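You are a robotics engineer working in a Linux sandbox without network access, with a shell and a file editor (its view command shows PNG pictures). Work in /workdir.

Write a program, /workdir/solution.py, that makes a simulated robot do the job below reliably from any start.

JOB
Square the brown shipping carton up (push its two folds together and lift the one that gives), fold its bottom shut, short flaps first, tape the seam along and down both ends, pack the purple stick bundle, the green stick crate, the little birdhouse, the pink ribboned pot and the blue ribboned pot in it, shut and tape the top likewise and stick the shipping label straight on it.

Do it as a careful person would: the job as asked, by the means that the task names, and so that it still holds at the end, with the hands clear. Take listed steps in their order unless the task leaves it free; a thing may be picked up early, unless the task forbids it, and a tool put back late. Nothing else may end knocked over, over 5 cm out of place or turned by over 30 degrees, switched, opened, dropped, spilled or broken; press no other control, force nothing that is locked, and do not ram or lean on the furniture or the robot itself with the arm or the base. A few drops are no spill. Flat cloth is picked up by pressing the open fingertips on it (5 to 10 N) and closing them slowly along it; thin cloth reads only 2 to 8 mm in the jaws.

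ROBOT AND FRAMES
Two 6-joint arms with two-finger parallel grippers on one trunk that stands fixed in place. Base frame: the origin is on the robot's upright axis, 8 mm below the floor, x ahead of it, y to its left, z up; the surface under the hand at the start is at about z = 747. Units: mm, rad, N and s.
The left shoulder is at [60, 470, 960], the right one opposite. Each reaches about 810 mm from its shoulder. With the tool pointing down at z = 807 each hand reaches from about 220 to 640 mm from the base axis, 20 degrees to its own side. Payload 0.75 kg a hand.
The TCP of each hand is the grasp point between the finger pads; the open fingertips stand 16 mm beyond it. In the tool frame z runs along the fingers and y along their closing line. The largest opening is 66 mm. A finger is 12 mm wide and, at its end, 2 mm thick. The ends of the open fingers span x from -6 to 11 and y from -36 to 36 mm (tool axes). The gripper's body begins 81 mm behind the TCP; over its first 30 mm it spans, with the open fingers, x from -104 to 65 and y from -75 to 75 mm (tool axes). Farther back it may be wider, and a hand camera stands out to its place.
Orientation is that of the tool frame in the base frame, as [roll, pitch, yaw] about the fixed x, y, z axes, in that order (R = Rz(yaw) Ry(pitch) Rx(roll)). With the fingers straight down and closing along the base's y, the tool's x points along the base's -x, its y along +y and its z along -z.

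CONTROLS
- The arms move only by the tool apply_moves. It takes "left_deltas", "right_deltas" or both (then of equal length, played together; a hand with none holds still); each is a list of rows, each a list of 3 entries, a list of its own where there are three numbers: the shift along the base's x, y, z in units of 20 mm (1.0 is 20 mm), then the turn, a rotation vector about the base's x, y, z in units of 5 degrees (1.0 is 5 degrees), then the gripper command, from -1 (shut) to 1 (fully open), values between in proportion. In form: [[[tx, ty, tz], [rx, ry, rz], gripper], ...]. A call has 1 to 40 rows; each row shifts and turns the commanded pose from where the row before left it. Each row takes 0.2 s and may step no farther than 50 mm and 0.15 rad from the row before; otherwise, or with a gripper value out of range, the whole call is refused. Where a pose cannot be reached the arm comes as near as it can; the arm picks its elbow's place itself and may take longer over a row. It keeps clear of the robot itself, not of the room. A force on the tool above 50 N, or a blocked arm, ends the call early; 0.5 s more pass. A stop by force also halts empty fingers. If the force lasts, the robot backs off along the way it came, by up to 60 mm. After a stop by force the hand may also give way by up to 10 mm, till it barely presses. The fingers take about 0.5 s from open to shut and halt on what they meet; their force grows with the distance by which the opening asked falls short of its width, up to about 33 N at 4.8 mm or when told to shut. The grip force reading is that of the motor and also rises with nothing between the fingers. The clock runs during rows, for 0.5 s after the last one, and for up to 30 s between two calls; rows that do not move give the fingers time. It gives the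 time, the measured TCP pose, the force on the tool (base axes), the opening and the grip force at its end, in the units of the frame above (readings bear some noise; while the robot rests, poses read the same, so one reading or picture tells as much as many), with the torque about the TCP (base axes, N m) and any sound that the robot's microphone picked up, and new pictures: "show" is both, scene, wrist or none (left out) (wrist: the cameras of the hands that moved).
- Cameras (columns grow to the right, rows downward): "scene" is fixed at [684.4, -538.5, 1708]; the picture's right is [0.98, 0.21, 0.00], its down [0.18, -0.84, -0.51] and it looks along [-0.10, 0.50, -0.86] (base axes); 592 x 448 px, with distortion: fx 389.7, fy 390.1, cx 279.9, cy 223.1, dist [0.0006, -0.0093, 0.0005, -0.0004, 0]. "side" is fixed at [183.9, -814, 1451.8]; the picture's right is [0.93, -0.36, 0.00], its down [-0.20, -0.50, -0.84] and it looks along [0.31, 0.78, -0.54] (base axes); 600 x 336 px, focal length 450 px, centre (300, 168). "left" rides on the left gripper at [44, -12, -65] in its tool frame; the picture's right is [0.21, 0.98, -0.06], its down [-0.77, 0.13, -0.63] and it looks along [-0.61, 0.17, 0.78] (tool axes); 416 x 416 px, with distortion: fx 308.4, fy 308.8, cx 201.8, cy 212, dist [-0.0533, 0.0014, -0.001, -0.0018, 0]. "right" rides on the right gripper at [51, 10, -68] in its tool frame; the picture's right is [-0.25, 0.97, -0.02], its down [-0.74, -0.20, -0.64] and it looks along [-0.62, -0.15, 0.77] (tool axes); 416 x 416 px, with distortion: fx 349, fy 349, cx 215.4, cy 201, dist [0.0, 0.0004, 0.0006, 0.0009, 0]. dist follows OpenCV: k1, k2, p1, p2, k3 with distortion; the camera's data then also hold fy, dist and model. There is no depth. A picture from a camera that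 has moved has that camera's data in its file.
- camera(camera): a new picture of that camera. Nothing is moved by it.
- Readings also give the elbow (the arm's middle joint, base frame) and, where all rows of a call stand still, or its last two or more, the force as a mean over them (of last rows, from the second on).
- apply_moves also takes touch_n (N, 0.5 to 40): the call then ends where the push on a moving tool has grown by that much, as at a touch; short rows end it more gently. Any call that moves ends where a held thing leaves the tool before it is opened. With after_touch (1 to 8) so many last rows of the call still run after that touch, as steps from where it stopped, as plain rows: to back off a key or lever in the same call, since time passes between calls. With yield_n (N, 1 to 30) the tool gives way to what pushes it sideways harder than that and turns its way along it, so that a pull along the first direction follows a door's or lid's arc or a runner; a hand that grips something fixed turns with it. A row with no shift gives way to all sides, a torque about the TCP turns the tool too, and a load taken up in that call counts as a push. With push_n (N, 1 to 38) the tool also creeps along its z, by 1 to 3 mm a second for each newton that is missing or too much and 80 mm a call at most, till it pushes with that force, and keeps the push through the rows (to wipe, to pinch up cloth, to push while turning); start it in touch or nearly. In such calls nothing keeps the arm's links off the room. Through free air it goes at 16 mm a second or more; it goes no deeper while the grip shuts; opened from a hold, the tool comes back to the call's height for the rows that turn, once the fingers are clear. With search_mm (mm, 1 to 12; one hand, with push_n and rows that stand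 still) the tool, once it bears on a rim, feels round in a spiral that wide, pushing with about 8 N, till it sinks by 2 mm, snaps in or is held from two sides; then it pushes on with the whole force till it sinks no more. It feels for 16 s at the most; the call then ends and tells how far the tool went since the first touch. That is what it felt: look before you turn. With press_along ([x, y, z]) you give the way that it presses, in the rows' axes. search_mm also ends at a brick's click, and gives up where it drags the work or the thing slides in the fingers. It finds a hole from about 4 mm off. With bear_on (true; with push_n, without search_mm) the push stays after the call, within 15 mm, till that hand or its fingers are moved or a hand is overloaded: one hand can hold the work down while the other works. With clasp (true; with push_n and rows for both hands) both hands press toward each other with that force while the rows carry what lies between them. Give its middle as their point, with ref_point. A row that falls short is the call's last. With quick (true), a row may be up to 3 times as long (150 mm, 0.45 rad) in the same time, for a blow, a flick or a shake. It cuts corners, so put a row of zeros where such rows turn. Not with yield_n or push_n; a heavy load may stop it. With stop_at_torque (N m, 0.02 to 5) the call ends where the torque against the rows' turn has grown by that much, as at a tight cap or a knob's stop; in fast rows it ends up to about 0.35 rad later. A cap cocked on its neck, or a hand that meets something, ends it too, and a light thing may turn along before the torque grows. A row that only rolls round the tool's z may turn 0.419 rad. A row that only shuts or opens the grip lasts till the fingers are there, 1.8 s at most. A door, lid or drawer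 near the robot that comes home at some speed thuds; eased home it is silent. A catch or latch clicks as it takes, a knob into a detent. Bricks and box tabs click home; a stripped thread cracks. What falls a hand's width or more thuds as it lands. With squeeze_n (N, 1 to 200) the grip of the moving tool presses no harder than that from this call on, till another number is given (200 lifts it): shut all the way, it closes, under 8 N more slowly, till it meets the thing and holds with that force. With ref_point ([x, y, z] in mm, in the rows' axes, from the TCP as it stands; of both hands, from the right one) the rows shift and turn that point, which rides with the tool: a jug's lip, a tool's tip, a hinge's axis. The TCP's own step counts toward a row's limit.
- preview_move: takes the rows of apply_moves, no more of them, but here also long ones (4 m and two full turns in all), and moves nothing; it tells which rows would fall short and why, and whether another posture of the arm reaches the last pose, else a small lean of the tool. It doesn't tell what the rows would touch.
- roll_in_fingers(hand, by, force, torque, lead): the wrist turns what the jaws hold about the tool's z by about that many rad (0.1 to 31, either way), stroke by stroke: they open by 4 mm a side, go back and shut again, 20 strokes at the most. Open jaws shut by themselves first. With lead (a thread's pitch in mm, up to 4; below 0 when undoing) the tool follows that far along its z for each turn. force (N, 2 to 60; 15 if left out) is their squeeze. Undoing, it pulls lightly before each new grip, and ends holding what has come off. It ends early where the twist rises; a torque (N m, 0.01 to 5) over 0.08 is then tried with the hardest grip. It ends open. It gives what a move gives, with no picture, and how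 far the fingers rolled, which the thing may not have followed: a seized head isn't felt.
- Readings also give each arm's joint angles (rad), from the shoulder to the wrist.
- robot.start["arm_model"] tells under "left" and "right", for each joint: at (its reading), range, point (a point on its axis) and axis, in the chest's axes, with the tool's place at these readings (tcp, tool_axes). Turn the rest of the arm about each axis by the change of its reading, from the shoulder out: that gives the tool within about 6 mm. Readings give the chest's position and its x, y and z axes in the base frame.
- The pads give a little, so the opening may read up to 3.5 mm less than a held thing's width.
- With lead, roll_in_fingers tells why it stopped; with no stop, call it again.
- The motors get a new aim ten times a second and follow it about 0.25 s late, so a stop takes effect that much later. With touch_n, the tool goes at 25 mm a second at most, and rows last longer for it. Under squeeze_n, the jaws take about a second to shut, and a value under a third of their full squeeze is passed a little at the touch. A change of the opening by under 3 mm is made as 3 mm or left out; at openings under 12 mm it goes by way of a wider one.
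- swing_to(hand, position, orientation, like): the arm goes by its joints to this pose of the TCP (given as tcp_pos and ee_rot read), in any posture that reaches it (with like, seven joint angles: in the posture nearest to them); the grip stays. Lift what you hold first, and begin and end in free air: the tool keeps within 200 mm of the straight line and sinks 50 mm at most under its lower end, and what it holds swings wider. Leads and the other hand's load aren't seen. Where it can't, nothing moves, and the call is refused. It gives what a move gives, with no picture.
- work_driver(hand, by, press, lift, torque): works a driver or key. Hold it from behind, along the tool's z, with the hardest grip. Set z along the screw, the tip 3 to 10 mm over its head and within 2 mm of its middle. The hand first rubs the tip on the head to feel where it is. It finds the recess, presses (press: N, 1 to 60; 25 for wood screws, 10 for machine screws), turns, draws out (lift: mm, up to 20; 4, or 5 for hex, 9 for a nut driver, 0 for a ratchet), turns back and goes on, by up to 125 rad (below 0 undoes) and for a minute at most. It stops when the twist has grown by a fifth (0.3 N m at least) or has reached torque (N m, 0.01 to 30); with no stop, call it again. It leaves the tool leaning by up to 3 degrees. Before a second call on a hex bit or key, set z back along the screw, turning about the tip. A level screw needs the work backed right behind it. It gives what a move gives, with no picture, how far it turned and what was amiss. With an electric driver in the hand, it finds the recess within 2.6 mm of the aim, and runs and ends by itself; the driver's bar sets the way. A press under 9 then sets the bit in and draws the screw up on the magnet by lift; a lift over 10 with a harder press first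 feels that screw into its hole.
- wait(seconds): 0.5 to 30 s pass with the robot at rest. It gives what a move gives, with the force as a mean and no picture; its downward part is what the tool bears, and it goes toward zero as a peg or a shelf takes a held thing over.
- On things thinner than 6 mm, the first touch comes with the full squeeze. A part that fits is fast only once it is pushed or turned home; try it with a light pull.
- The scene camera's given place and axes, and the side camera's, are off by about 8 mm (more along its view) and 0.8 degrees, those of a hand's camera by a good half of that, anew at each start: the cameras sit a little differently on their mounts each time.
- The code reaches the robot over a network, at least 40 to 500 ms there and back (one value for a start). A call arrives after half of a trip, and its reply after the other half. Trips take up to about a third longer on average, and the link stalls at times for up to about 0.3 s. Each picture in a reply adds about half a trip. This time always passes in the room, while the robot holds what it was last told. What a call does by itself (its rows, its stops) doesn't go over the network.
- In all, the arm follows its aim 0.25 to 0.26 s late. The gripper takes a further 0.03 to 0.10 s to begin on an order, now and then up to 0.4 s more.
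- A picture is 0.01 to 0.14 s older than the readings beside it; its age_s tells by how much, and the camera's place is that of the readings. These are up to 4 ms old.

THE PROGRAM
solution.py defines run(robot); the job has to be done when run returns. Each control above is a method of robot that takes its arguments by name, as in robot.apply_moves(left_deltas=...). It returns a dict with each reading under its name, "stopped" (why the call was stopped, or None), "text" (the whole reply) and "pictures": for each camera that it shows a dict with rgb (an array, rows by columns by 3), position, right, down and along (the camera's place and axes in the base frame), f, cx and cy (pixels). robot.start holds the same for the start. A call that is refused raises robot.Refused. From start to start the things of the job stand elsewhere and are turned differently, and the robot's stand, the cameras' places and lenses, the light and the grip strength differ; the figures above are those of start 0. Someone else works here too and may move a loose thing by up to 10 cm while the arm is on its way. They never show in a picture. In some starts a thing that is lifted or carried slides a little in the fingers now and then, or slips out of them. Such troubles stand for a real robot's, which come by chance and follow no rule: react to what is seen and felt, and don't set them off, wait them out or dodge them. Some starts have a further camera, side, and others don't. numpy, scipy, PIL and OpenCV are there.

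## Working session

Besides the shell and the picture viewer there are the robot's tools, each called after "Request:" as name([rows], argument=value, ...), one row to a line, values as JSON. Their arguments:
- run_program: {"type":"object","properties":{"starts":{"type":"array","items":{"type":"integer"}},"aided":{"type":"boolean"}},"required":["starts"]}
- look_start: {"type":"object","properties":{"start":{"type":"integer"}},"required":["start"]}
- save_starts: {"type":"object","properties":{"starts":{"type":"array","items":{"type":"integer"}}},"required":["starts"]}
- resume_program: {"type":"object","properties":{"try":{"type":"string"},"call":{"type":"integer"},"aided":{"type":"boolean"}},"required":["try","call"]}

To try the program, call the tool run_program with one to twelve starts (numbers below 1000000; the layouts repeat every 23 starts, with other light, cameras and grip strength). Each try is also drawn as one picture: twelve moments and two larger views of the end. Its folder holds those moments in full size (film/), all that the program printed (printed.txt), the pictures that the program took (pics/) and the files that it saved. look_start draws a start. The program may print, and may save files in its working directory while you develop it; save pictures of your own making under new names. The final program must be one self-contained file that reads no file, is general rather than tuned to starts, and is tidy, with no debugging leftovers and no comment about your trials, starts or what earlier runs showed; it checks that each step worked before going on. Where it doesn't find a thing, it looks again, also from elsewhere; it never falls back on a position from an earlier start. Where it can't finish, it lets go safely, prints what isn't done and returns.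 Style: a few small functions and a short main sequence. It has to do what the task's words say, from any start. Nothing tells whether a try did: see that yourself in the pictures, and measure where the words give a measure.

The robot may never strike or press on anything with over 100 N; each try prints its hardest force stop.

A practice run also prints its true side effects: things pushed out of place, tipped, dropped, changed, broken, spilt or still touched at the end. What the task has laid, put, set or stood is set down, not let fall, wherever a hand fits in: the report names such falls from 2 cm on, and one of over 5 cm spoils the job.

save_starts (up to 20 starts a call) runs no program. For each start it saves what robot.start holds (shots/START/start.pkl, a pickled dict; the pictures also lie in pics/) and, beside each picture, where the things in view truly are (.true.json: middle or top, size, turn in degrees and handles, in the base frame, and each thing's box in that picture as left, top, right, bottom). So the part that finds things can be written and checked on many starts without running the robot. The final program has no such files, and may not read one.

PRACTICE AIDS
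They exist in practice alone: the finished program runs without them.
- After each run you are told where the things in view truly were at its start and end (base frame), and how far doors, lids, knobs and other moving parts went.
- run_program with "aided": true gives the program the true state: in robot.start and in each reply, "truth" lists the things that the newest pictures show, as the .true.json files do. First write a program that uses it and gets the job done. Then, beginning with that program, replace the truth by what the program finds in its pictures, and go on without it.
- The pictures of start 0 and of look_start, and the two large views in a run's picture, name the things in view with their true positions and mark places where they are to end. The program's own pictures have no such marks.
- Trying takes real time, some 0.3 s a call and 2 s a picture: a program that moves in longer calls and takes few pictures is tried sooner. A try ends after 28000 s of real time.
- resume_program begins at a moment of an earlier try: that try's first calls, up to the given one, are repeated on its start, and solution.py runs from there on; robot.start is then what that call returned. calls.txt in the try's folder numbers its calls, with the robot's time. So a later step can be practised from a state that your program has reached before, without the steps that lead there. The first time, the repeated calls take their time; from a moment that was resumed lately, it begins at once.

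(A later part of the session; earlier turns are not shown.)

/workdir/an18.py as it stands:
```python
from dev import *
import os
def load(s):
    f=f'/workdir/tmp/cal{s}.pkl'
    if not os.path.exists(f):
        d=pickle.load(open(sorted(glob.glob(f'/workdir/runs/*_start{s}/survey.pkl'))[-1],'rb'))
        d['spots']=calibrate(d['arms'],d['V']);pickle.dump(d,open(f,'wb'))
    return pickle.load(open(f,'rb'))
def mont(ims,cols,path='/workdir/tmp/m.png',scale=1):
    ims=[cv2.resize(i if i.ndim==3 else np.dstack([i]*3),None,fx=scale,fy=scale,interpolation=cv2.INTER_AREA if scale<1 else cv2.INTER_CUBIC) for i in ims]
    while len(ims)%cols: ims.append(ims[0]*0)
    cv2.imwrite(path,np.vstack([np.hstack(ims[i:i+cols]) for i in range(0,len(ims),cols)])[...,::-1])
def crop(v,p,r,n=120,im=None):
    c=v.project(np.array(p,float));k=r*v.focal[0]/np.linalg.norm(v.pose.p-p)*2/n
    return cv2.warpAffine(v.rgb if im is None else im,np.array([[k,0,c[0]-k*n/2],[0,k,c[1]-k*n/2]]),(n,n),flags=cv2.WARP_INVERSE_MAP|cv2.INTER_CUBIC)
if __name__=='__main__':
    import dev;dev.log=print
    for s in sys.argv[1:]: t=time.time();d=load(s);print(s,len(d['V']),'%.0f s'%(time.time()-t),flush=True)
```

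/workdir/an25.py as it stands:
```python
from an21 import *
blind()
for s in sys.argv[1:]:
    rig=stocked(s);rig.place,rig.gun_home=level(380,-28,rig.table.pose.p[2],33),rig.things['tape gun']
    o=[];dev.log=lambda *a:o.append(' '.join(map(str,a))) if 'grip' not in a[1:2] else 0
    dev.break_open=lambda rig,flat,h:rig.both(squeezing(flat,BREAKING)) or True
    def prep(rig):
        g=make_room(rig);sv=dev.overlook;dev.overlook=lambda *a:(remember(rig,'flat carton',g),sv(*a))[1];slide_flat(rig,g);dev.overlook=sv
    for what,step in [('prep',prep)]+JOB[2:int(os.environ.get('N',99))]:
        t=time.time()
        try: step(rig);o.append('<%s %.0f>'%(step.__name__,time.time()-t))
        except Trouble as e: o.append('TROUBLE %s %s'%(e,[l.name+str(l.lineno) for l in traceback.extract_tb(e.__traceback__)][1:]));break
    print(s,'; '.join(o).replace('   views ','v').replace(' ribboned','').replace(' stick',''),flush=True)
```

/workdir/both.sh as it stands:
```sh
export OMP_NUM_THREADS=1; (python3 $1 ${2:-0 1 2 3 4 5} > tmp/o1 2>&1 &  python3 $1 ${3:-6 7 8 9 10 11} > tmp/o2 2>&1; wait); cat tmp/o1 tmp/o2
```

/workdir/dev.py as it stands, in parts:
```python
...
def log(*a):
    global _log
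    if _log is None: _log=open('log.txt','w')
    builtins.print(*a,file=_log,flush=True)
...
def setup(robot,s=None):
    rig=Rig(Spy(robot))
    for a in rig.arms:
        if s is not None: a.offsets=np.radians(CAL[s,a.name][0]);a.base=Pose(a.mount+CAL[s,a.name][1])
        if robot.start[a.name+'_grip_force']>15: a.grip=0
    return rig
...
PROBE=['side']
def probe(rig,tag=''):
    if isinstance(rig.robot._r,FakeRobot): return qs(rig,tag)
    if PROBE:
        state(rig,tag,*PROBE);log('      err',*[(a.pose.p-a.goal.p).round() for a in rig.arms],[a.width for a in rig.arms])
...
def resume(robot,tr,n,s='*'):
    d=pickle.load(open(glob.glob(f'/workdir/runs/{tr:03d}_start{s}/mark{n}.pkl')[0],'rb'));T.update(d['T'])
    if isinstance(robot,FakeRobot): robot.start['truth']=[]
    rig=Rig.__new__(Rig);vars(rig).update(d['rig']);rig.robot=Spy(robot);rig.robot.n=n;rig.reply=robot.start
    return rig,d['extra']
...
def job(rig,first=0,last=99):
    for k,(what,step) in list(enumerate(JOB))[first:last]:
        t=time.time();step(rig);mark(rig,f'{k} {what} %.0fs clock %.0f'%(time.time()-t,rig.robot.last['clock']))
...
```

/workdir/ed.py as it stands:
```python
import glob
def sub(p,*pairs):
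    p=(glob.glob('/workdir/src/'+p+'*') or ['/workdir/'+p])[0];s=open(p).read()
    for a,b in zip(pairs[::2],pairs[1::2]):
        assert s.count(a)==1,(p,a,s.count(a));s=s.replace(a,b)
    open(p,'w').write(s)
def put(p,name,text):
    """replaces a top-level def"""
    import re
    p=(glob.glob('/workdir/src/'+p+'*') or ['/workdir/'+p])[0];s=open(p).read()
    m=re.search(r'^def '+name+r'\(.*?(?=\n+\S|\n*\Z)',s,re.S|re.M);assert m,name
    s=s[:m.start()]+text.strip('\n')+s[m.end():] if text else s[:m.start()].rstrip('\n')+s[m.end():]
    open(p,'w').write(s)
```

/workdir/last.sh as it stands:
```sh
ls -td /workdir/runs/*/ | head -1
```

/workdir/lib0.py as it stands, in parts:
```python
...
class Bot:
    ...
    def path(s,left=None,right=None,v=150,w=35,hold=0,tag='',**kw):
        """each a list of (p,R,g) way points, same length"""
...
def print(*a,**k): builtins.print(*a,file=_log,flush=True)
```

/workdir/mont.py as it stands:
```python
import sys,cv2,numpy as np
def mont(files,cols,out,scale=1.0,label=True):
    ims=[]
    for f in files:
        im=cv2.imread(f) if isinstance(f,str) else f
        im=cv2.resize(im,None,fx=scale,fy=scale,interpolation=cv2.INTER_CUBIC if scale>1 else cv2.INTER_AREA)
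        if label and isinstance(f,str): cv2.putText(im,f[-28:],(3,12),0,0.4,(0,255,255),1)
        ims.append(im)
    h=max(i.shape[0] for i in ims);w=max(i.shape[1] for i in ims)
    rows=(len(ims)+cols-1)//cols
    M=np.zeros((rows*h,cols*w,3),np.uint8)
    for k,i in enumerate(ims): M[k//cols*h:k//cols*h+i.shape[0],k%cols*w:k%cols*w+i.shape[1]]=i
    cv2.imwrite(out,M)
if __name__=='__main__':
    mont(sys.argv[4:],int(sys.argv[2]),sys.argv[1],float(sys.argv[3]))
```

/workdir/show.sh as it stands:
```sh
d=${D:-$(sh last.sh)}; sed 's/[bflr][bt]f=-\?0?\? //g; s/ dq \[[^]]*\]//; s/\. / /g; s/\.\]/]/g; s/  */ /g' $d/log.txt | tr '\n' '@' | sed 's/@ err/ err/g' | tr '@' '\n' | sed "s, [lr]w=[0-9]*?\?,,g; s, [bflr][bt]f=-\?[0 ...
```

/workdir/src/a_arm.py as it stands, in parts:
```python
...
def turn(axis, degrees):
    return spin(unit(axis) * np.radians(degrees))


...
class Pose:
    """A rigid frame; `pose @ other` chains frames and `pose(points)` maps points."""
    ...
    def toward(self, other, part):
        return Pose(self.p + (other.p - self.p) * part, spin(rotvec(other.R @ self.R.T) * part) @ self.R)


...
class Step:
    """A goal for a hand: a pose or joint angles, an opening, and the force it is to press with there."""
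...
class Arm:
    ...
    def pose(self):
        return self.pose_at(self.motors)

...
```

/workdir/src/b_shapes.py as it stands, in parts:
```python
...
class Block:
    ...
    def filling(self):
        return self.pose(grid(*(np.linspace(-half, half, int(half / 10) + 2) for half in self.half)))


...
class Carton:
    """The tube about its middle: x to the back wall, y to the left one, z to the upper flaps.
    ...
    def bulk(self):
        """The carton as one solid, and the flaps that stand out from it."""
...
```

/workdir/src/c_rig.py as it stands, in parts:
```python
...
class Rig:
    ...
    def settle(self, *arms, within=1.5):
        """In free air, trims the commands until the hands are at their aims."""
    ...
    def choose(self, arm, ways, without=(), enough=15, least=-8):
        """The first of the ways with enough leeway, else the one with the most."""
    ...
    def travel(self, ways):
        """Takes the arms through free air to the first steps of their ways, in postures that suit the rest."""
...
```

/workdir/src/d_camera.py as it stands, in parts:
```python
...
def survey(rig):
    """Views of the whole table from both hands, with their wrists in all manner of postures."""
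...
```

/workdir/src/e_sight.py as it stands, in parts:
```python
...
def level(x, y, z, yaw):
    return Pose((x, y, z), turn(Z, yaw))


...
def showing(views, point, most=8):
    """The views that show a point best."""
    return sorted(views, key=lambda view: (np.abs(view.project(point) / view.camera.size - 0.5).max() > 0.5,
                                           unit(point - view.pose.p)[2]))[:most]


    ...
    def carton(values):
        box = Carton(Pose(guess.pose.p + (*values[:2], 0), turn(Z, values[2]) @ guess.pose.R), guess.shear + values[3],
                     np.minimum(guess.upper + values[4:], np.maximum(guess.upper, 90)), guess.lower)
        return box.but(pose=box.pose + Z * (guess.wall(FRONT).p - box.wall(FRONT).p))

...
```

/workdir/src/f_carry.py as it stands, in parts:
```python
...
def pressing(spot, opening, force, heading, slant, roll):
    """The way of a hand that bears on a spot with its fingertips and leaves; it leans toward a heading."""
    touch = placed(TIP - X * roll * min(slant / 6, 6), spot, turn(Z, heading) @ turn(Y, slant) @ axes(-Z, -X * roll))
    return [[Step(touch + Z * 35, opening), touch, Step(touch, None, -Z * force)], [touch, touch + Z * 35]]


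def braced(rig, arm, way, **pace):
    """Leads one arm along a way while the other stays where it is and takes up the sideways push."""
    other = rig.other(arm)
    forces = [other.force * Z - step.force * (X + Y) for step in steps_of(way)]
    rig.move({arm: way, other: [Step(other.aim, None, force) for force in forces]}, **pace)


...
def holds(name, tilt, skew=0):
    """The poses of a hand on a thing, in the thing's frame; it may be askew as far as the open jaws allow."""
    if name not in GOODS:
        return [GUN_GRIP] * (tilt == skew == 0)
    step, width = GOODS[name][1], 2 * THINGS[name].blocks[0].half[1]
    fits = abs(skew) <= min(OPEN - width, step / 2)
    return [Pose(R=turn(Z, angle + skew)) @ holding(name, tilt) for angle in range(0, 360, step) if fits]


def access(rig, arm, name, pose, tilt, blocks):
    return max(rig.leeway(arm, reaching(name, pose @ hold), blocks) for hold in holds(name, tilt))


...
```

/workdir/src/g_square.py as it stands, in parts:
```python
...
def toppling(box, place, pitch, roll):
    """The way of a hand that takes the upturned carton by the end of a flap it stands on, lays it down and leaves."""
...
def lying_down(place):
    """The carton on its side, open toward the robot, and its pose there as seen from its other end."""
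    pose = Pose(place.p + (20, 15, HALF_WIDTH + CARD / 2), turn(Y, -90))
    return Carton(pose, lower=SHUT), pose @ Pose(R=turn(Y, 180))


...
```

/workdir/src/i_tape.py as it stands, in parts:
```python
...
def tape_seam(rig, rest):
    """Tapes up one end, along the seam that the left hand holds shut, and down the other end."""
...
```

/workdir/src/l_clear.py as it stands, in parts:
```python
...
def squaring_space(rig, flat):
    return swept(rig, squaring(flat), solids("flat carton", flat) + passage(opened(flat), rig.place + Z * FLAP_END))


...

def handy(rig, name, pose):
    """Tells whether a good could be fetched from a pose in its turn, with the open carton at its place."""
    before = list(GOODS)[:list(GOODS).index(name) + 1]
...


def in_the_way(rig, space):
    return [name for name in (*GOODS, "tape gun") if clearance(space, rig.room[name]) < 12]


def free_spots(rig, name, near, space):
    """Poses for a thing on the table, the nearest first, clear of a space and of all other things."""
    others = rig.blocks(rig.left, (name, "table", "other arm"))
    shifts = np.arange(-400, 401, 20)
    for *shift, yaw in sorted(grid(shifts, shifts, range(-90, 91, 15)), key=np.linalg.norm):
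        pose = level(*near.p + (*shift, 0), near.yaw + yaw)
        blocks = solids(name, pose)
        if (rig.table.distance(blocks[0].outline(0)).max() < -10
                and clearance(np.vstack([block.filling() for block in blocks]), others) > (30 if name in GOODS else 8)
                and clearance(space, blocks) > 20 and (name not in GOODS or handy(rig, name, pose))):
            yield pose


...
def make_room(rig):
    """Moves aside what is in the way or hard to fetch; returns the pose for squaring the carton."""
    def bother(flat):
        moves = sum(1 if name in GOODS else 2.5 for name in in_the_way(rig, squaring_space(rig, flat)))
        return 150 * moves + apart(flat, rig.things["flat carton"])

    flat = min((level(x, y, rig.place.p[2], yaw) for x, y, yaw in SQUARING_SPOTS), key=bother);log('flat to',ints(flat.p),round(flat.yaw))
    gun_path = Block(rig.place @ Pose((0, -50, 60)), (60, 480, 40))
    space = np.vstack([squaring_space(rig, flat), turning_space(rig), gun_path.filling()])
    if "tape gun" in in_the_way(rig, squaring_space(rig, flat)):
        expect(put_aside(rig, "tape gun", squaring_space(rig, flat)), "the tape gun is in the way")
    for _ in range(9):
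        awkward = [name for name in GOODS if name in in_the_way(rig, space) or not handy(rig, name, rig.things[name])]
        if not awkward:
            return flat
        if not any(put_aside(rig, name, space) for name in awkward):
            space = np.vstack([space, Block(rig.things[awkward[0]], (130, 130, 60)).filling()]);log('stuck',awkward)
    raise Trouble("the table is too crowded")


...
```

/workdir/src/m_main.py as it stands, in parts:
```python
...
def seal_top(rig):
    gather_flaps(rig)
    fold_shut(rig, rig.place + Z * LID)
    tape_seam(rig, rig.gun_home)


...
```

```bash
cd /workdir && sed -i 's/(30 if name in GOODS else 8)/(22 if name in GOODS else 8)/' src/l_clear.py && time sh both.sh an25.py "1 4" "6 7" | sed 's/aside //g' | cut -c1-900
```

```text
1 flat to [465 40 750] -6; <prep 1>; v4; <square_up 0>; v4; <stand_up 0>; v2; v2; TROUBLE the right arm has no room for its work ['seal_bottom11', 'tape_seam43', 'take_gun24', 'pick_up82', 'approach39', 'plan80', 'choose112']
4 flat to [450 20 733] -12; purple bundle left [441 185] to [461 225] 45; little birdhouse left [547 166] to [587 186] 15; <prep 2>; v4; <square_up 0>; v4; <stand_up 0>; v2; v2; TROUBLE the right arm has no room for its work ['seal_bottom11', 'tape_seam43', 'take_gun24', 'pick_up82', 'approach39', 'plan80', 'choose112']
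6 flat to [430 -40 733] 0; purple bundle left [379 43] to [459 183] 0; green crate left [489 112] to [369 232] 15; stuck ['little birdhouse']; stuck ['little birdhouse']; stuck ['little birdhouse']; stuck ['little birdhouse']; stuck ['little birdhouse']; stuck ['little birdhouse']; stuck ['little birdhouse']; TROUBLE the table is too crowded ['prep8', 'make_room88']
7 flat to [430 80 728] -6; purple bundle left [339 266] to [339 286] 15; <prep 1>; v4; <square_up 0>; v4; <stand_up 0>; v2; v2; tape leeway [29, 30, 30, 29]; v4; <seal_bottom 1>; 90 topple 25; 95 handed 25 25; v4; <turn_over 0>; v4; v4; stowage 7.5 l0[0 36 -90] l-30[-24 -60 -120] l-15[-48 48 180] l-30[48 -36 -30] l15[48 48 -165]; v4; v4; v4; v4; v4; <pack 21>; v4; v2; v2; tape leeway [30, 30, 30, 3]; v4; <seal_top 1>; <stick_label 0>
real	2m3.716s
user	2m3.637s
sys	0m4.569s
```

```bash
cd /workdir && python3 - <<'E'
from ed import *
sub('f_','return [GUN_GRIP] * (tilt == skew == 0)','return [GUN_GRIP @ Pose(R=turn(Z, skew))] * (tilt == 0 and abs(skew) < 20)')
put('l_','handy','''
def handy(rig, name, pose):
    """Tells whether a thing could be fetched from a pose in its turn; for a good, with the open carton at its place."""
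    if name not in GOODS:
        return access(rig, rig.right, name, pose, 0, rig.blocks(rig.right, (name, "other arm"))) > 1
    before = list(GOODS)[:list(GOODS).index(name) + 1]
    blocks = rig.blocks(rig.left, ("flat carton", "other arm", *before)) + Carton(rig.place + Z * LID, 0, [SPREAD - 12] * 4, SHUT).bulk()
    return any(access(rig, arm, name, pose, tilt, blocks) > 1 for tilt, arm in product(TILTS[:5], rig.arms))
''')
sub('l_','''    if "tape gun" in in_the_way(rig, squaring_space(rig, flat)):''','''    if "tape gun" in in_the_way(rig, squaring_space(rig, flat)) or not handy(rig, "tape gun", rig.things["tape gun"]):''')
sub('m_','tape_seam(rig, rig.gun_home)','tape_seam(rig, next(free_spots(rig, "tape gun", rig.gun_home, rig.carton.bulk()[0].filling())))')
E
cat > solution.py <<'E'
import sys; sys.path.insert(0,'/workdir')
from dev import *
KEEP.clear();PROBE[:]=['scene']
@halting
def run(robot):
    job(setup(robot))
E
N=5 sh both.sh an25.py "1 0" "4 3" | sed 's/aside //g' | cut -c1-900
```

```text
1 flat to [465 40 750] -6; tape gun right [402 -386] to [402 -386] -15; <prep 1>; v4; <square_up 0>; v4; <stand_up 0>; v2; v2; tape leeway [29, 30, 30, 29]; v4; <seal_bottom 1>
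0 flat to [465 80 751] -12; blue pot left [728 280] to [728 300] 0; <prep 1>; v4; <square_up 0>; v4; <stand_up 0>; v2; v2; tape leeway [29, 30, 30, 29]; v4; <seal_bottom 1>
4 flat to [450 20 733] -12; tape gun right [427 -380] to [427 -400] 0; purple bundle left [441 185] to [461 225] 45; little birdhouse left [547 166] to [587 186] 15; <prep 2>; v4; <square_up 0>; v4; <stand_up 0>; v2; v2; TROUBLE the right arm has no room for its work ['seal_bottom11', 'tape_seam43', 'take_gun24', 'pick_up82', 'approach39', 'plan80', 'choose112']
3 flat to [430 100 751] 0; purple bundle left [474 262] to [474 302] -15; little birdhouse left [617 61] to [617 261] 0; <prep 4>; v4; <square_up 0>; v4; <stand_up 0>; v2; v2; tape leeway [29, 30, 30, 29]; v4; <seal_bottom 1>
```

Request:
run_program(starts=[7], aided=true)

```text
start 7: the program ran to its end; ended at 1004 s after 417 calls; force stops 0; side effects: pc carton right top is still touched; picture: runs/077_start7/film.png
truly, at the start (base frame, mm): brown shipping carton middle [428.0, 75.0, 735.0], turned -85.0 degrees; purple stick bundle middle [338.0, 268.0, 745.0], turned -67.0 degrees; brown shipping carton inside top [383.0, 71.0, 821.0], turned -85.0 degrees; green stick crate middle [441.0, 288.0, 749.0], turned 172.0 degrees; little birdhouse middle [619.0, 356.0, 764.0], turned -35.0 degrees; pink ribboned pot middle [545.0, 378.0, 763.0], turned -1.0 degrees; blue ribboned pot middle [417.0, 375.0, 763.0], turned -140.0 degrees; shipping label middle [727.0, -279.0, 808.0], turned -89.0 degrees; brown shipping carton back bottom flap middle [349.0, -103.0, 744.0], turned to 0.0 degrees (shut 90.0, open 0.0); brown shipping carton front bottom flap middle [334.0, 67.0, 735.0], turned to 0.0 degrees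 (shut 90.0, open 0.0); brown shipping carton back wall middle [442.0, -95.0, 744.0], turned to 178.0 degrees (shut 90.0, open 0.0); brown shipping carton left bottom flap middle [335.0, 102.0, 741.0], turned to 0.0 degrees (shut 90.0, open 0.0); brown shipping carton left wall middle [425.0, 110.0, 741.0], turned to 2.0 degrees (shut 90.0, open 0.0); brown shipping carton back top flap middle [536.0, -87.0, 744.0], turned to 0.0 degrees (shut 90.0, open 0.0); brown shipping carton front top flap middle [521.0, 83.0, 735.0], turned to 0.0 degrees (shut 90.0, open 0.0); brown shipping carton left top flap middle [514.0, 117.0, 741.0], turned to 0.0 degrees (shut 90.0, open 0.0)
truly, at the end (base frame, mm): brown shipping carton middle [318.0, -57.0, 869.0], turned -52.0 degrees; purple stick bundle middle [335.0, 291.0, 745.0], turned -52.0 degrees; brown shipping carton inside top [386.0, -4.0, 914.0], turned -52.0 degrees; green stick crate middle [441.0, 288.0, 749.0], turned 172.0 degrees; little birdhouse middle [619.0, 356.0, 764.0], turned -35.0 degrees; pink ribboned pot middle [545.0, 378.0, 763.0], turned -1.0 degrees; blue ribboned pot middle [417.0, 375.0, 763.0], turned -140.0 degrees; shipping label middle [727.0, -279.0, 808.0], turned -89.0 degrees; brown shipping carton front bottom flap middle [352.0, -31.0, 920.0], turned to 90.3 degrees (shut 90.0, open 0.0); brown shipping carton right top flap middle [461.0, -101.0, 779.0], turned to 1.7 degrees (shut 90.0, open 0.0); brown shipping carton left bottom flap middle [339.0, 56.0, 916.0], turned to 90.0 degrees (shut 90.0, open 0.0); brown shipping carton back bottom flap middle [423.0, 19.0, 920.0], turned to 90.2 degrees (shut 90.0, open 0.0); brown shipping carton right bottom flap middle [436.0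, -68.0, 916.0], turned to 90.0 degrees (shut 90.0, open 0.0); brown shipping carton front top flap middle [318.0, -57.0, 775.0], turned to 1.1 degrees (shut 90.0, open 0.0); brown shipping carton right wall middle [462.0, -102.0, 869.0], turned to 88.5 degrees (shut 90.0, open 0.0); brown shipping carton left wall middle [313.0, 91.0, 869.0], turned to 88.5 degrees (shut 90.0, open 0.0)
truly, parts that move: brown shipping carton back bottom flap turns from 90 (shut) to 0 (open) degrees: 0 at the start, -1.8 to 90.3 on the way, 90.2 at the end; brown shipping carton front bottom flap turns from 90 (shut) to 0 (open) degrees: 0 at the start, 0 to 90.3 on the way, 90.3 at the end; brown shipping carton back wall turns from 90 (shut) to 0 (open) degrees: 178 at the start, 89.8 to 178 on the way, 91.4 at the end; brown shipping carton left bottom flap turns from 90 (shut) to 0 (open) degrees: 0 at the start, -0.8 to 97.3 on the way, 90 at the end; brown shipping carton left wall turns from 90 (shut) to 0 (open) degrees: 2 at the start, 2 to 90.2 on the way, 88.5 at the end; brown shipping carton back top flap turns from 90 (shut) to 0 (open) degrees: 0 at the start, -0.7 to 0.4 on the way, 0.3 at the end; brown shipping carton front top flap turns from 90 (shut) to 0 (open) degrees: 0 at the start, 0 to 1.5 on the way, 1.1 at the end; brown shipping carton left top flap turns from 90 (shut) to 0 (open) degrees: 0 at the start, 0 to 0 on the way, 0 at the end
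```

```bash
cd /workdir && sh show.sh
```

```text
cal 4452 8824 0.29 [-0.5 0.7 -0.1 -0 -1.3 0 ] [ 0.2 0.2 0.4 -1.7 0.7 -0.5]
150 saw flat carton [427 71 728] 4 0.99 err [0 0]
150 saw tape gun [479 -296 757] -7 0.97 err [-2 1]
150 saw label [724 -285 803] 1 0.97 err [-2 -2]
150 saw purple stick bundle [340 264 728] -67 0.88 err [3 1]
150 saw green stick crate [443 284 728] -8 0.88 err [3 0]
150 saw little birdhouse [621 350 728] -36 0.93 err [3 -2]
150 saw pink ribboned pot [549 373 728] 0 0.92 err [5 0]
150 saw blue ribboned pot [421 372 728] 0 0.94 err [4 1]
== mark 150 0 finding the things 176s clock 347
flat to [430 80 728] -6
aside purple stick bundle left [340 264] to [340 284] 15
154 saw purple stick bundle [339 263 728] -67 0.76 err [2 -1]
158 grip purple stick bundle left 29.0
166 saw purple stick bundle [338 284 728] -51 0.81 err [4 -3]
176 saw flat carton [429 68 728] 4 1.00 err [2 -2]
190 saw flat carton [431 79 728] -6 0.99 err [-1 1]
== mark 190 1 making room 49s clock 453
200 saw flat carton [432 79 728] -6 0.99 err [0 0]
219 wanted [ 3.5 10.5] miss [ 4.7 -2.3] span 410
 span 410
233 saw flat carton [439 82 728] -6 0.98 err [2 -1]
250 wanted [ 3.7 12.2] miss [-0.2 -0.6] span 412
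 span 401
277 box [423 -38 806] moved [-4 -9] -0 shear 28 [0 0 0 0] 0.97 4
 true bw=120 walls off [-1 -1 0] [-1 0 2] [0 0 0] [-2 0 1]
== mark 277 2 squaring the carton 103s clock 617
303 box [373 -42 864] moved [-7 -14] 2 shear 19 [-2 0 -3 0] 0.96 4
 true bw=110 walls off [1 2 0] [1 1 0] [1 2 0] [0 1 0]
== mark 303 3 standing it up 42s clock 693
## 307 enter [289, -63, 869] -55.0 90 bw=110 err [ 1 -0 -2] [ 1 -0 2] [44.8, 45.0]
## 309 tucked [307, -73, 869] -58.0 90 lbf=97 rbf=101 bw=90 err [-0 3 0] [-1 -2 -4] [15.7, 16.2]
319 box [381 -33 864] moved [1 -5] -1 shear 0 [0 55 -1 95] 0.93 2
 true lbf=52 rbf=101 bw=90 walls off [1 -2 0] [1 -1 0] [0 -3 0] [1 -2 0]
## 324 fork [304, -73, 870] -58.0 90 bbf=30 lbf=87 rbf=101 bw=92 err [-0 -1 10] [-1 -2 -4] [10.6, 16.3]
## 328 front [329, -80, 869] -50.0 90 bbf=31 fbf=90 lbf=90 rbf=90 bw=91 err [ 0 -1 9] [ 0 -1 3] [11.4, 0.0]
## 331 shut [329, -80, 869] -50.0 90 bbf=90 fbf=90 lbf=90 rbf=90 bw=91 err [-3 2 5] [ 2 -1 4] [65.9, 0.0]
339 box [397 -28 864] moved [16 5] 6 shear 0 [90 90 90 90] 0.98 2
 true bbf=90 lbf=90 fbf=90 rbf=90 bw=91 walls off [1 3 0] [-1 4 0] [2 4 0] [-2 3 0]
342 saw tape gun [478 -294 757] -7 0.96 err [-3 3]
345 grip tape gun right 21.8
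tape leeway [29, 30, 30, 29]
 gun True centre [1 0 1] dip -2 swing 0
 ~ 354 heard: rip, rip, rip, rip, rip, rip
 ~ 355 heard: rip, rip
## 356 mid [329, -80, 869] -50.0 90 bbf=90 fbf=90 lbf=90 rbf=90 bw=91 err [-3 2 4] [-2 0 1] [65.9, 21.8]
 ~ 366 heard: rip, rip, rip, rip
## 369 down [330, -81, 869] -50.0 90 bbf=90 fbf=90 lbf=90 rbf=90 bw=91 err [-2 -3 3] [ 1 2 -2] [65.9, 21.8]
 gun True centre [4 -4 6] dip 0 swing 0
 ~ 372 heard: snap
383 saw tape gun [497 -334 757] -6 0.96 err [-3 2]
403 box [397 -31 864] moved [1 -4] 1 shear 0 [86 90 87 90] 0.95 4
 true bbf=90 lbf=90 fbf=90 rbf=90 bw=91 walls off [1 -1 0] [-1 1 0] [1 0 0] [-1 -1 0]
== mark 403 4 shutting and taping its bottom 237s clock 964
416 topple 0.0
HALT Trouble('the fingers missed the flap that the carton stands on') [16, 6, 120, 145, 22]
```

```bash
cd /workdir && d=runs/077_start7; sed -n '366,374p;410,418p' $d/calls.txt | cut -c1-200; ls $d/film; python3 - <<'E'
import cv2,numpy as np,glob
d='/workdir/runs/077_start7/'
a=cv2.imread(d+'box0403.jpg');f=cv2.imread(d+'film.png');print(f.shape)
h=f.shape[0];b=f[int(h*0.58):];b=cv2.resize(b,(a.shape[1],int(b.shape[0]*a.shape[1]/b.shape[1])))
cv2.imwrite('/workdir/tmp/m.png',np.vstack([a,b]))
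E
```

```text
366 878.0 s apply_moves
367 887.0 s apply_moves
368 889.1 s apply_moves
369 889.6 s camera
370 890.2 s camera
371 892.9 s apply_moves
372 898.2 s apply_moves
373 899.8 s swing_to
374 905.0 s apply_moves
410 990.1 s apply_moves
411 992.2 s apply_moves
412 993.5 s apply_moves
413 994.6 s apply_moves
414 995.8 s apply_moves
415 996.9 s apply_moves
416 1000.9 s apply_moves
417 1003.4 s apply_moves
00_0s.png
01_50s.png
02_95s.png
03_141s.png
04_212s.png
05_303s.png
06_387s.png
07_549s.png
08_714s.png
09_778s.png
10_890s.png
11_1004s.png
(1000, 1280, 3)
```

View /workdir/tmp/m.png

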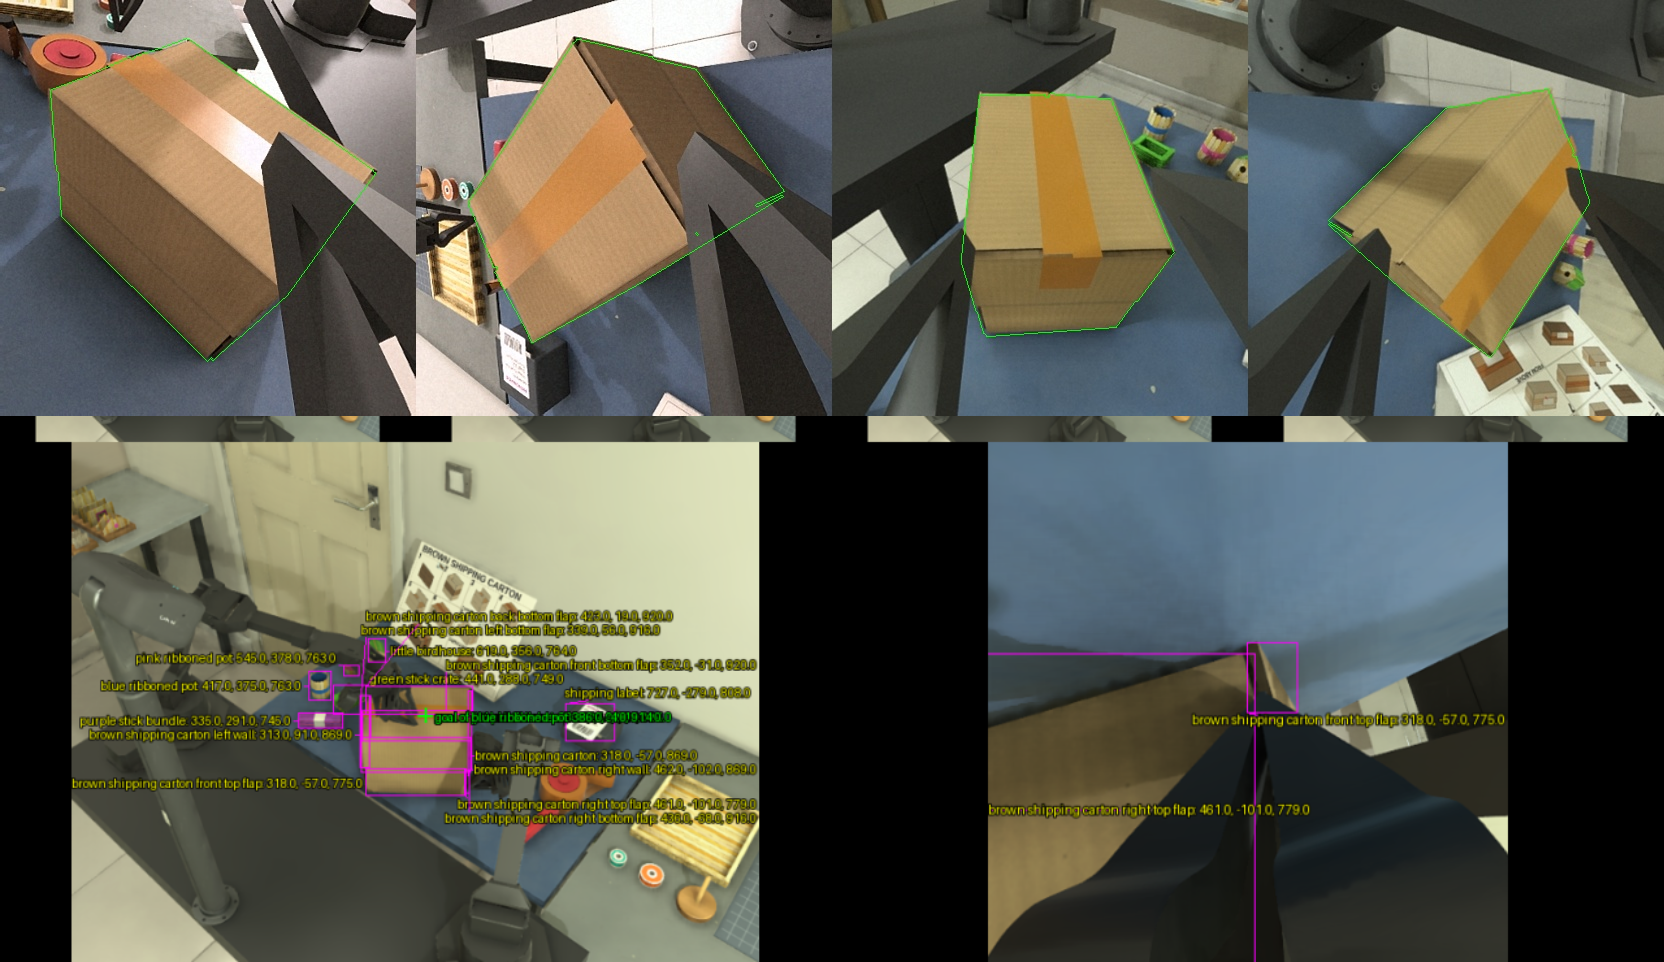

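```bash
cd /workdir && grep -e '--' runs/072_start19/log.txt | cut -c1-260; grep -v '~' runs/071_start19/log.txt | cut -c1-200 | head -8; cat runs/071_start19/solution.py | sed -n 12,20p | cut -c1-300; python3 - <<'E'
from an18 import *
V,g,b=pickle.load(open('runs/077_start7/box0403.pkl','rb'))
ims=[np.clip(crop(V[1],b.pose((0,122,20)),90,416)*1.8,0,255).astype(np.uint8)]
f=sorted(glob.glob('runs/077_start7/pics/*_right.png'))
im=cv2.imread('runs/077_start7/film/10_890s.png')[...,::-1];print(im.shape)
sv=pickle.load(open('runs/077_start7/survey.pkl','rb'));G=level(479,-296,757,-7)
for v in showing(sv['V'],G((110,-30,0)),2): ims.append(crop(v,G((110,-30,0)),80,416))
mont(ims,3)
E
```

```text
-- lay -29,14r
-- A -32,21 -18,17 -7,19 5,20 17,20 29,20 40,19 52,19 64,19 77,20SNAP 90,124
-- lay -28,16r
-- B -27,26 -28,41 -28,56 -28,70 -28,85 -27,101 -27,115SNAP -27,130 -27,144 -26,160
-- lay -27,16r
-- C -27,52 -28,96 -27,156SNAP
-- lay -28,14rr
-- D -31,27 -32,41 -32,55 -33,71 -33,86 -33,102SNAP -31,117 -32,130 -32,146 -33,162
-- end4 43,16r 140,11rr 151,-16 135,-23 134,-57r 134,-60SNAP 167,-52 165,-3 166,45 150,96
-- end6 40,16r 138,11rr 150,-16 132,-20r 130,-55rrSNAP 130,-59 167,-52 166,-5 166,45SNAP 151,96
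-- end4 39,17r 139,10rr 149,-17 134,-23 132,-57r 133,-60 166,-53 165,-6 166,44SNAP 151,95
-- tilt
   (-20, 15, -15, 1, -5) [-18.4  16.2] -16
   (-12.5, 15, -25, 1, -5) [-10.3  14.9] -26
   (-5.0, 15, -30, 1, -5) [-3.8 13.6] -31
   (2.5, 15, -35, 1, -5) [ 4.1 13.4] -36
   (10.0, 15, -40, 1, -5) [ 9.4 13.3] -40
   (17.5, 15, -45, 1, -5) [10.6 20.3] -43
   (25.0, 15, -50, 1, -5) [11.  28.7] -47
        gun_in_hand(rig,GUN_GRIP)
    roll('tilt',[(-60,40,0),(-60,15,0,0,-5),(-20,15,-15,1,-5)],*[(-50-1.5*t,15,t,1,-5) for t in(-25,-30,-35,-40,-45,-50,-55,-60)],(40,60,0))
    start=[(40,40,15),(40,15,15,0,-7),(70,15,15,2,-7)]
    roll('round',start+DOWN_LAST_END[1:2],(124,14,48,0,-5),(132,9,55,-3,-4),(136,0,58,-5,-1),(136,-15,60,-5,0),(136,-42,60,-5,0),*[(136,-42,t,-5,0) for t in(52,46,40,34)],(155,-40,34),(155,60,34))
if __name__=='__main__': dry(run,19)
(400, 640, 3)
```

View /workdir/tmp/m.png

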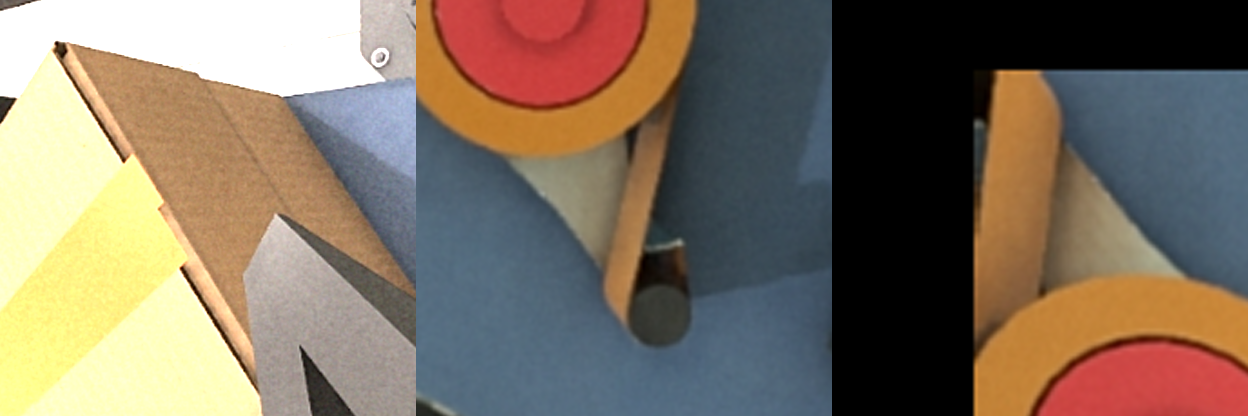

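```bash
cd /workdir && cat > solution.py <<'E'
import sys; sys.path.insert(0,'/workdir')
from dev import *
KEEP.clear();PROBE[:]=['scene','right']
@halting
def run(robot):
    rig,_=resume(robot,77,403);left,right=rig.arms
    box, (lying, toppled), place = rig.carton, lying_down(rig.place), rig.place + Z * LID
    bear, lift = rig.choose(left, (pressing(box.pose((-60, 30, LID)), 30, 22, box.pose.yaw + 90, *style) for style in product((30, 15), (1, -1))), ["carton", "other arm"])
    near, take, lay, leave = rig.choose(right, (toppling(box, toppled, *style) for style in product((35, 45, 28), (1, -1))), ["carton", "table", "other arm"], 10)
    rig.travel({right: [near, take, lay, leave], left: [bear, lift]})
    rig.go(left, bear, speed=60);rig.go(right, near);rig.settle(right);probe(rig,'near');log(list(rig.reply))
    for k in (.4,.6,.8): braced(rig,right,[Step(near[1].toward(take[0].to,k),None,take[0].force*k)],speed=35);probe(rig,k)
    for s in take: braced(rig, right, [s], speed=35);probe(rig)
E
```

```text
(no output)
```

Request:
resume_program(try="077_start7", call=403, aided=true)

```text
start 7: the program ran to its end; ended at 1011 s after 29 calls; force stops 0; side effects: pc carton front bottom is still touched; pc carton right is still touched; pc carton right top is still touched; picture: runs/078_start7/film.png
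truly, at the start (base frame, mm): brown shipping carton middle [428.0, 75.0, 735.0], turned -85.0 degrees; purple stick bundle middle [338.0, 268.0, 745.0], turned -67.0 degrees; brown shipping carton inside top [383.0, 71.0, 821.0], turned -85.0 degrees; green stick crate middle [441.0, 288.0, 749.0], turned 172.0 degrees; little birdhouse middle [619.0, 356.0, 764.0], turned -35.0 degrees; pink ribboned pot middle [545.0, 378.0, 763.0], turned -1.0 degrees; blue ribboned pot middle [417.0, 375.0, 763.0], turned -140.0 degrees; shipping label middle [727.0, -279.0, 808.0], turned -89.0 degrees; brown shipping carton back bottom flap middle [349.0, -103.0, 744.0], turned to 0.0 degrees (shut 90.0, open 0.0); brown shipping carton front bottom flap middle [334.0, 67.0, 735.0], turned to 0.0 degrees (shut 90.0, open 0.0); brown shipping carton back wall middle [442.0, -95.0, 744.0], turned to 178.0 degrees (shut 90.0, open 0.0); brown shipping carton left bottom flap middle [335.0, 102.0, 741.0], turned to 0.0 degrees (shut 90.0, open 0.0); brown shipping carton left wall middle [425.0, 110.0, 741.0], turned to 2.0 degrees (shut 90.0, open 0.0); brown shipping carton back top flap middle [536.0, -87.0, 744.0], turned to 0.0 degrees (shut 90.0, open 0.0); brown shipping carton front top flap middle [521.0, 83.0, 735.0], turned to 0.0 degrees (shut 90.0, open 0.0); brown shipping carton left top flap middle [514.0, 117.0, 741.0], turned to 0.0 degrees (shut 90.0, open 0.0)
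truly, at the end (base frame, mm): brown shipping carton middle [329.0, -79.0, 869.0], turned -50.0 degrees; purple stick bundle middle [335.0, 291.0, 745.0], turned -52.0 degrees; brown shipping carton inside top [396.0, -24.0, 914.0], turned -50.0 degrees; green stick crate middle [441.0, 288.0, 749.0], turned 172.0 degrees; little birdhouse middle [619.0, 356.0, 764.0], turned -35.0 degrees; pink ribboned pot middle [545.0, 378.0, 763.0], turned -1.0 degrees; blue ribboned pot middle [417.0, 375.0, 763.0], turned -140.0 degrees; shipping label middle [727.0, -279.0, 808.0], turned -89.0 degrees; brown shipping carton front bottom flap middle [362.0, -52.0, 920.0], turned to 90.3 degrees (shut 90.0, open 0.0); brown shipping carton left bottom flap middle [346.0, 35.0, 916.0], turned to 90.0 degrees (shut 90.0, open 0.0); brown shipping carton right top flap middle [474.0, -117.0, 779.0], turned to 2.6 degrees (shut 90.0, open 0.0); brown shipping carton back bottom flap middle [432.0, 1.0, 920.0], turned to 90.2 degrees (shut 90.0, open 0.0); brown shipping carton left wall middle [319.0, 69.0, 869.0], turned to 88.5 degrees (shut 90.0, open 0.0); brown shipping carton right bottom flap middle [448.0, -85.0, 916.0], turned to 90.0 degrees (shut 90.0, open 0.0); brown shipping carton front top flap middle [330.0, -79.0, 775.0], turned to 1.1 degrees (shut 90.0, open 0.0); brown shipping carton back wall middle [465.0, 29.0, 869.0], turned to 91.5 degrees (shut 90.0, open 0.0)
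truly, parts that move: brown shipping carton back bottom flap turns from 90 (shut) to 0 (open) degrees: 0 at the start, -1.8 to 90.3 on the way, 90.2 at the end; brown shipping carton front bottom flap turns from 90 (shut) to 0 (open) degrees: 0 at the start, 0 to 90.3 on the way, 90.3 at the end; brown shipping carton back wall turns from 90 (shut) to 0 (open) degrees: 178 at the start, 89.8 to 178 on the way, 91.5 at the end; brown shipping carton left bottom flap turns from 90 (shut) to 0 (open) degrees: 0 at the start, -0.8 to 97.3 on the way, 90 at the end; brown shipping carton left wall turns from 90 (shut) to 0 (open) degrees: 2 at the start, 2 to 90.2 on the way, 88.5 at the end; brown shipping carton back top flap turns from 90 (shut) to 0 (open) degrees: 0 at the start, -0.8 to 0.4 on the way, 0.3 at the end; brown shipping carton front top flap turns from 90 (shut) to 0 (open) degrees: 0 at the start, 0 to 3.4 on the way, 1.1 at the end; brown shipping carton left top flap turns from 90 (shut) to 0 (open) degrees: 0 at the start, 0 to 0 on the way, 0 at the end
```

```bash
cd /workdir && sh show.sh; d=$(sh last.sh); python3 mont.py tmp/m.png 4 0.8 $(ls $d/pics/*_right.png | sort | tail -7)
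```

```text
## 414 near [330, -81, 869] -50.0 90 bbf=90 fbf=90 lbf=90 rbf=90 bw=91? err [ 2 2 -0] [-1 1 -1] [29.8, 29.8]
['stopped', 'text', 'clock', 'left_tcp_pos', 'left_ee_rot', 'left_contact_force', 'left_wrist_torque', 'left_grip_width', 'left_grip_force', 'left_joint angles', 'left_elbow', 'right_tcp_pos
## 417 0.4 [330, -81, 869] -50.0 90 bbf=90 fbf=90 lbf=90 rbf=90 bw=91? err [ 2 2 -1] [1 1 1] [29.8, 29.8]
## 420 0.6 [330, -81, 869] -50.0 90 bbf=90 fbf=90 lbf=90 rbf=90 rtf=6 bw=91 err [ 3 2 -1] [ 4 -3 1] [29.8, 29.8]
## 423 0.8 [329, -81, 869] -50.0 90 bbf=90 fbf=90 lbf=90 rbf=90 rtf=6 bw=91? err [ 2 3 -1] [ 10 -11 1] [29.8, 29.8]
## 426 [329, -80, 869] -50.0 90 bbf=90 fbf=90 lbf=90 rbf=90 rtf=5 bw=91? err [ 3 3 -1] [ 16 -17 2] [29.8, 29.8]
## 429 [329, -79, 869] -50.0 90 bbf=90 fbf=90 lbf=90 rbf=90 rtf=3 bw=92 err [ 2 4 -1] [ 15 -17 1] [29.8, 0.0]
## 432 [329, -79, 869] -50.0 90 bbf=90 fbf=90 lbf=90 rbf=90 rtf=3 bw=92 err [ 2 4 -1] [ 15 -17 1] [29.8, 0.0]
```

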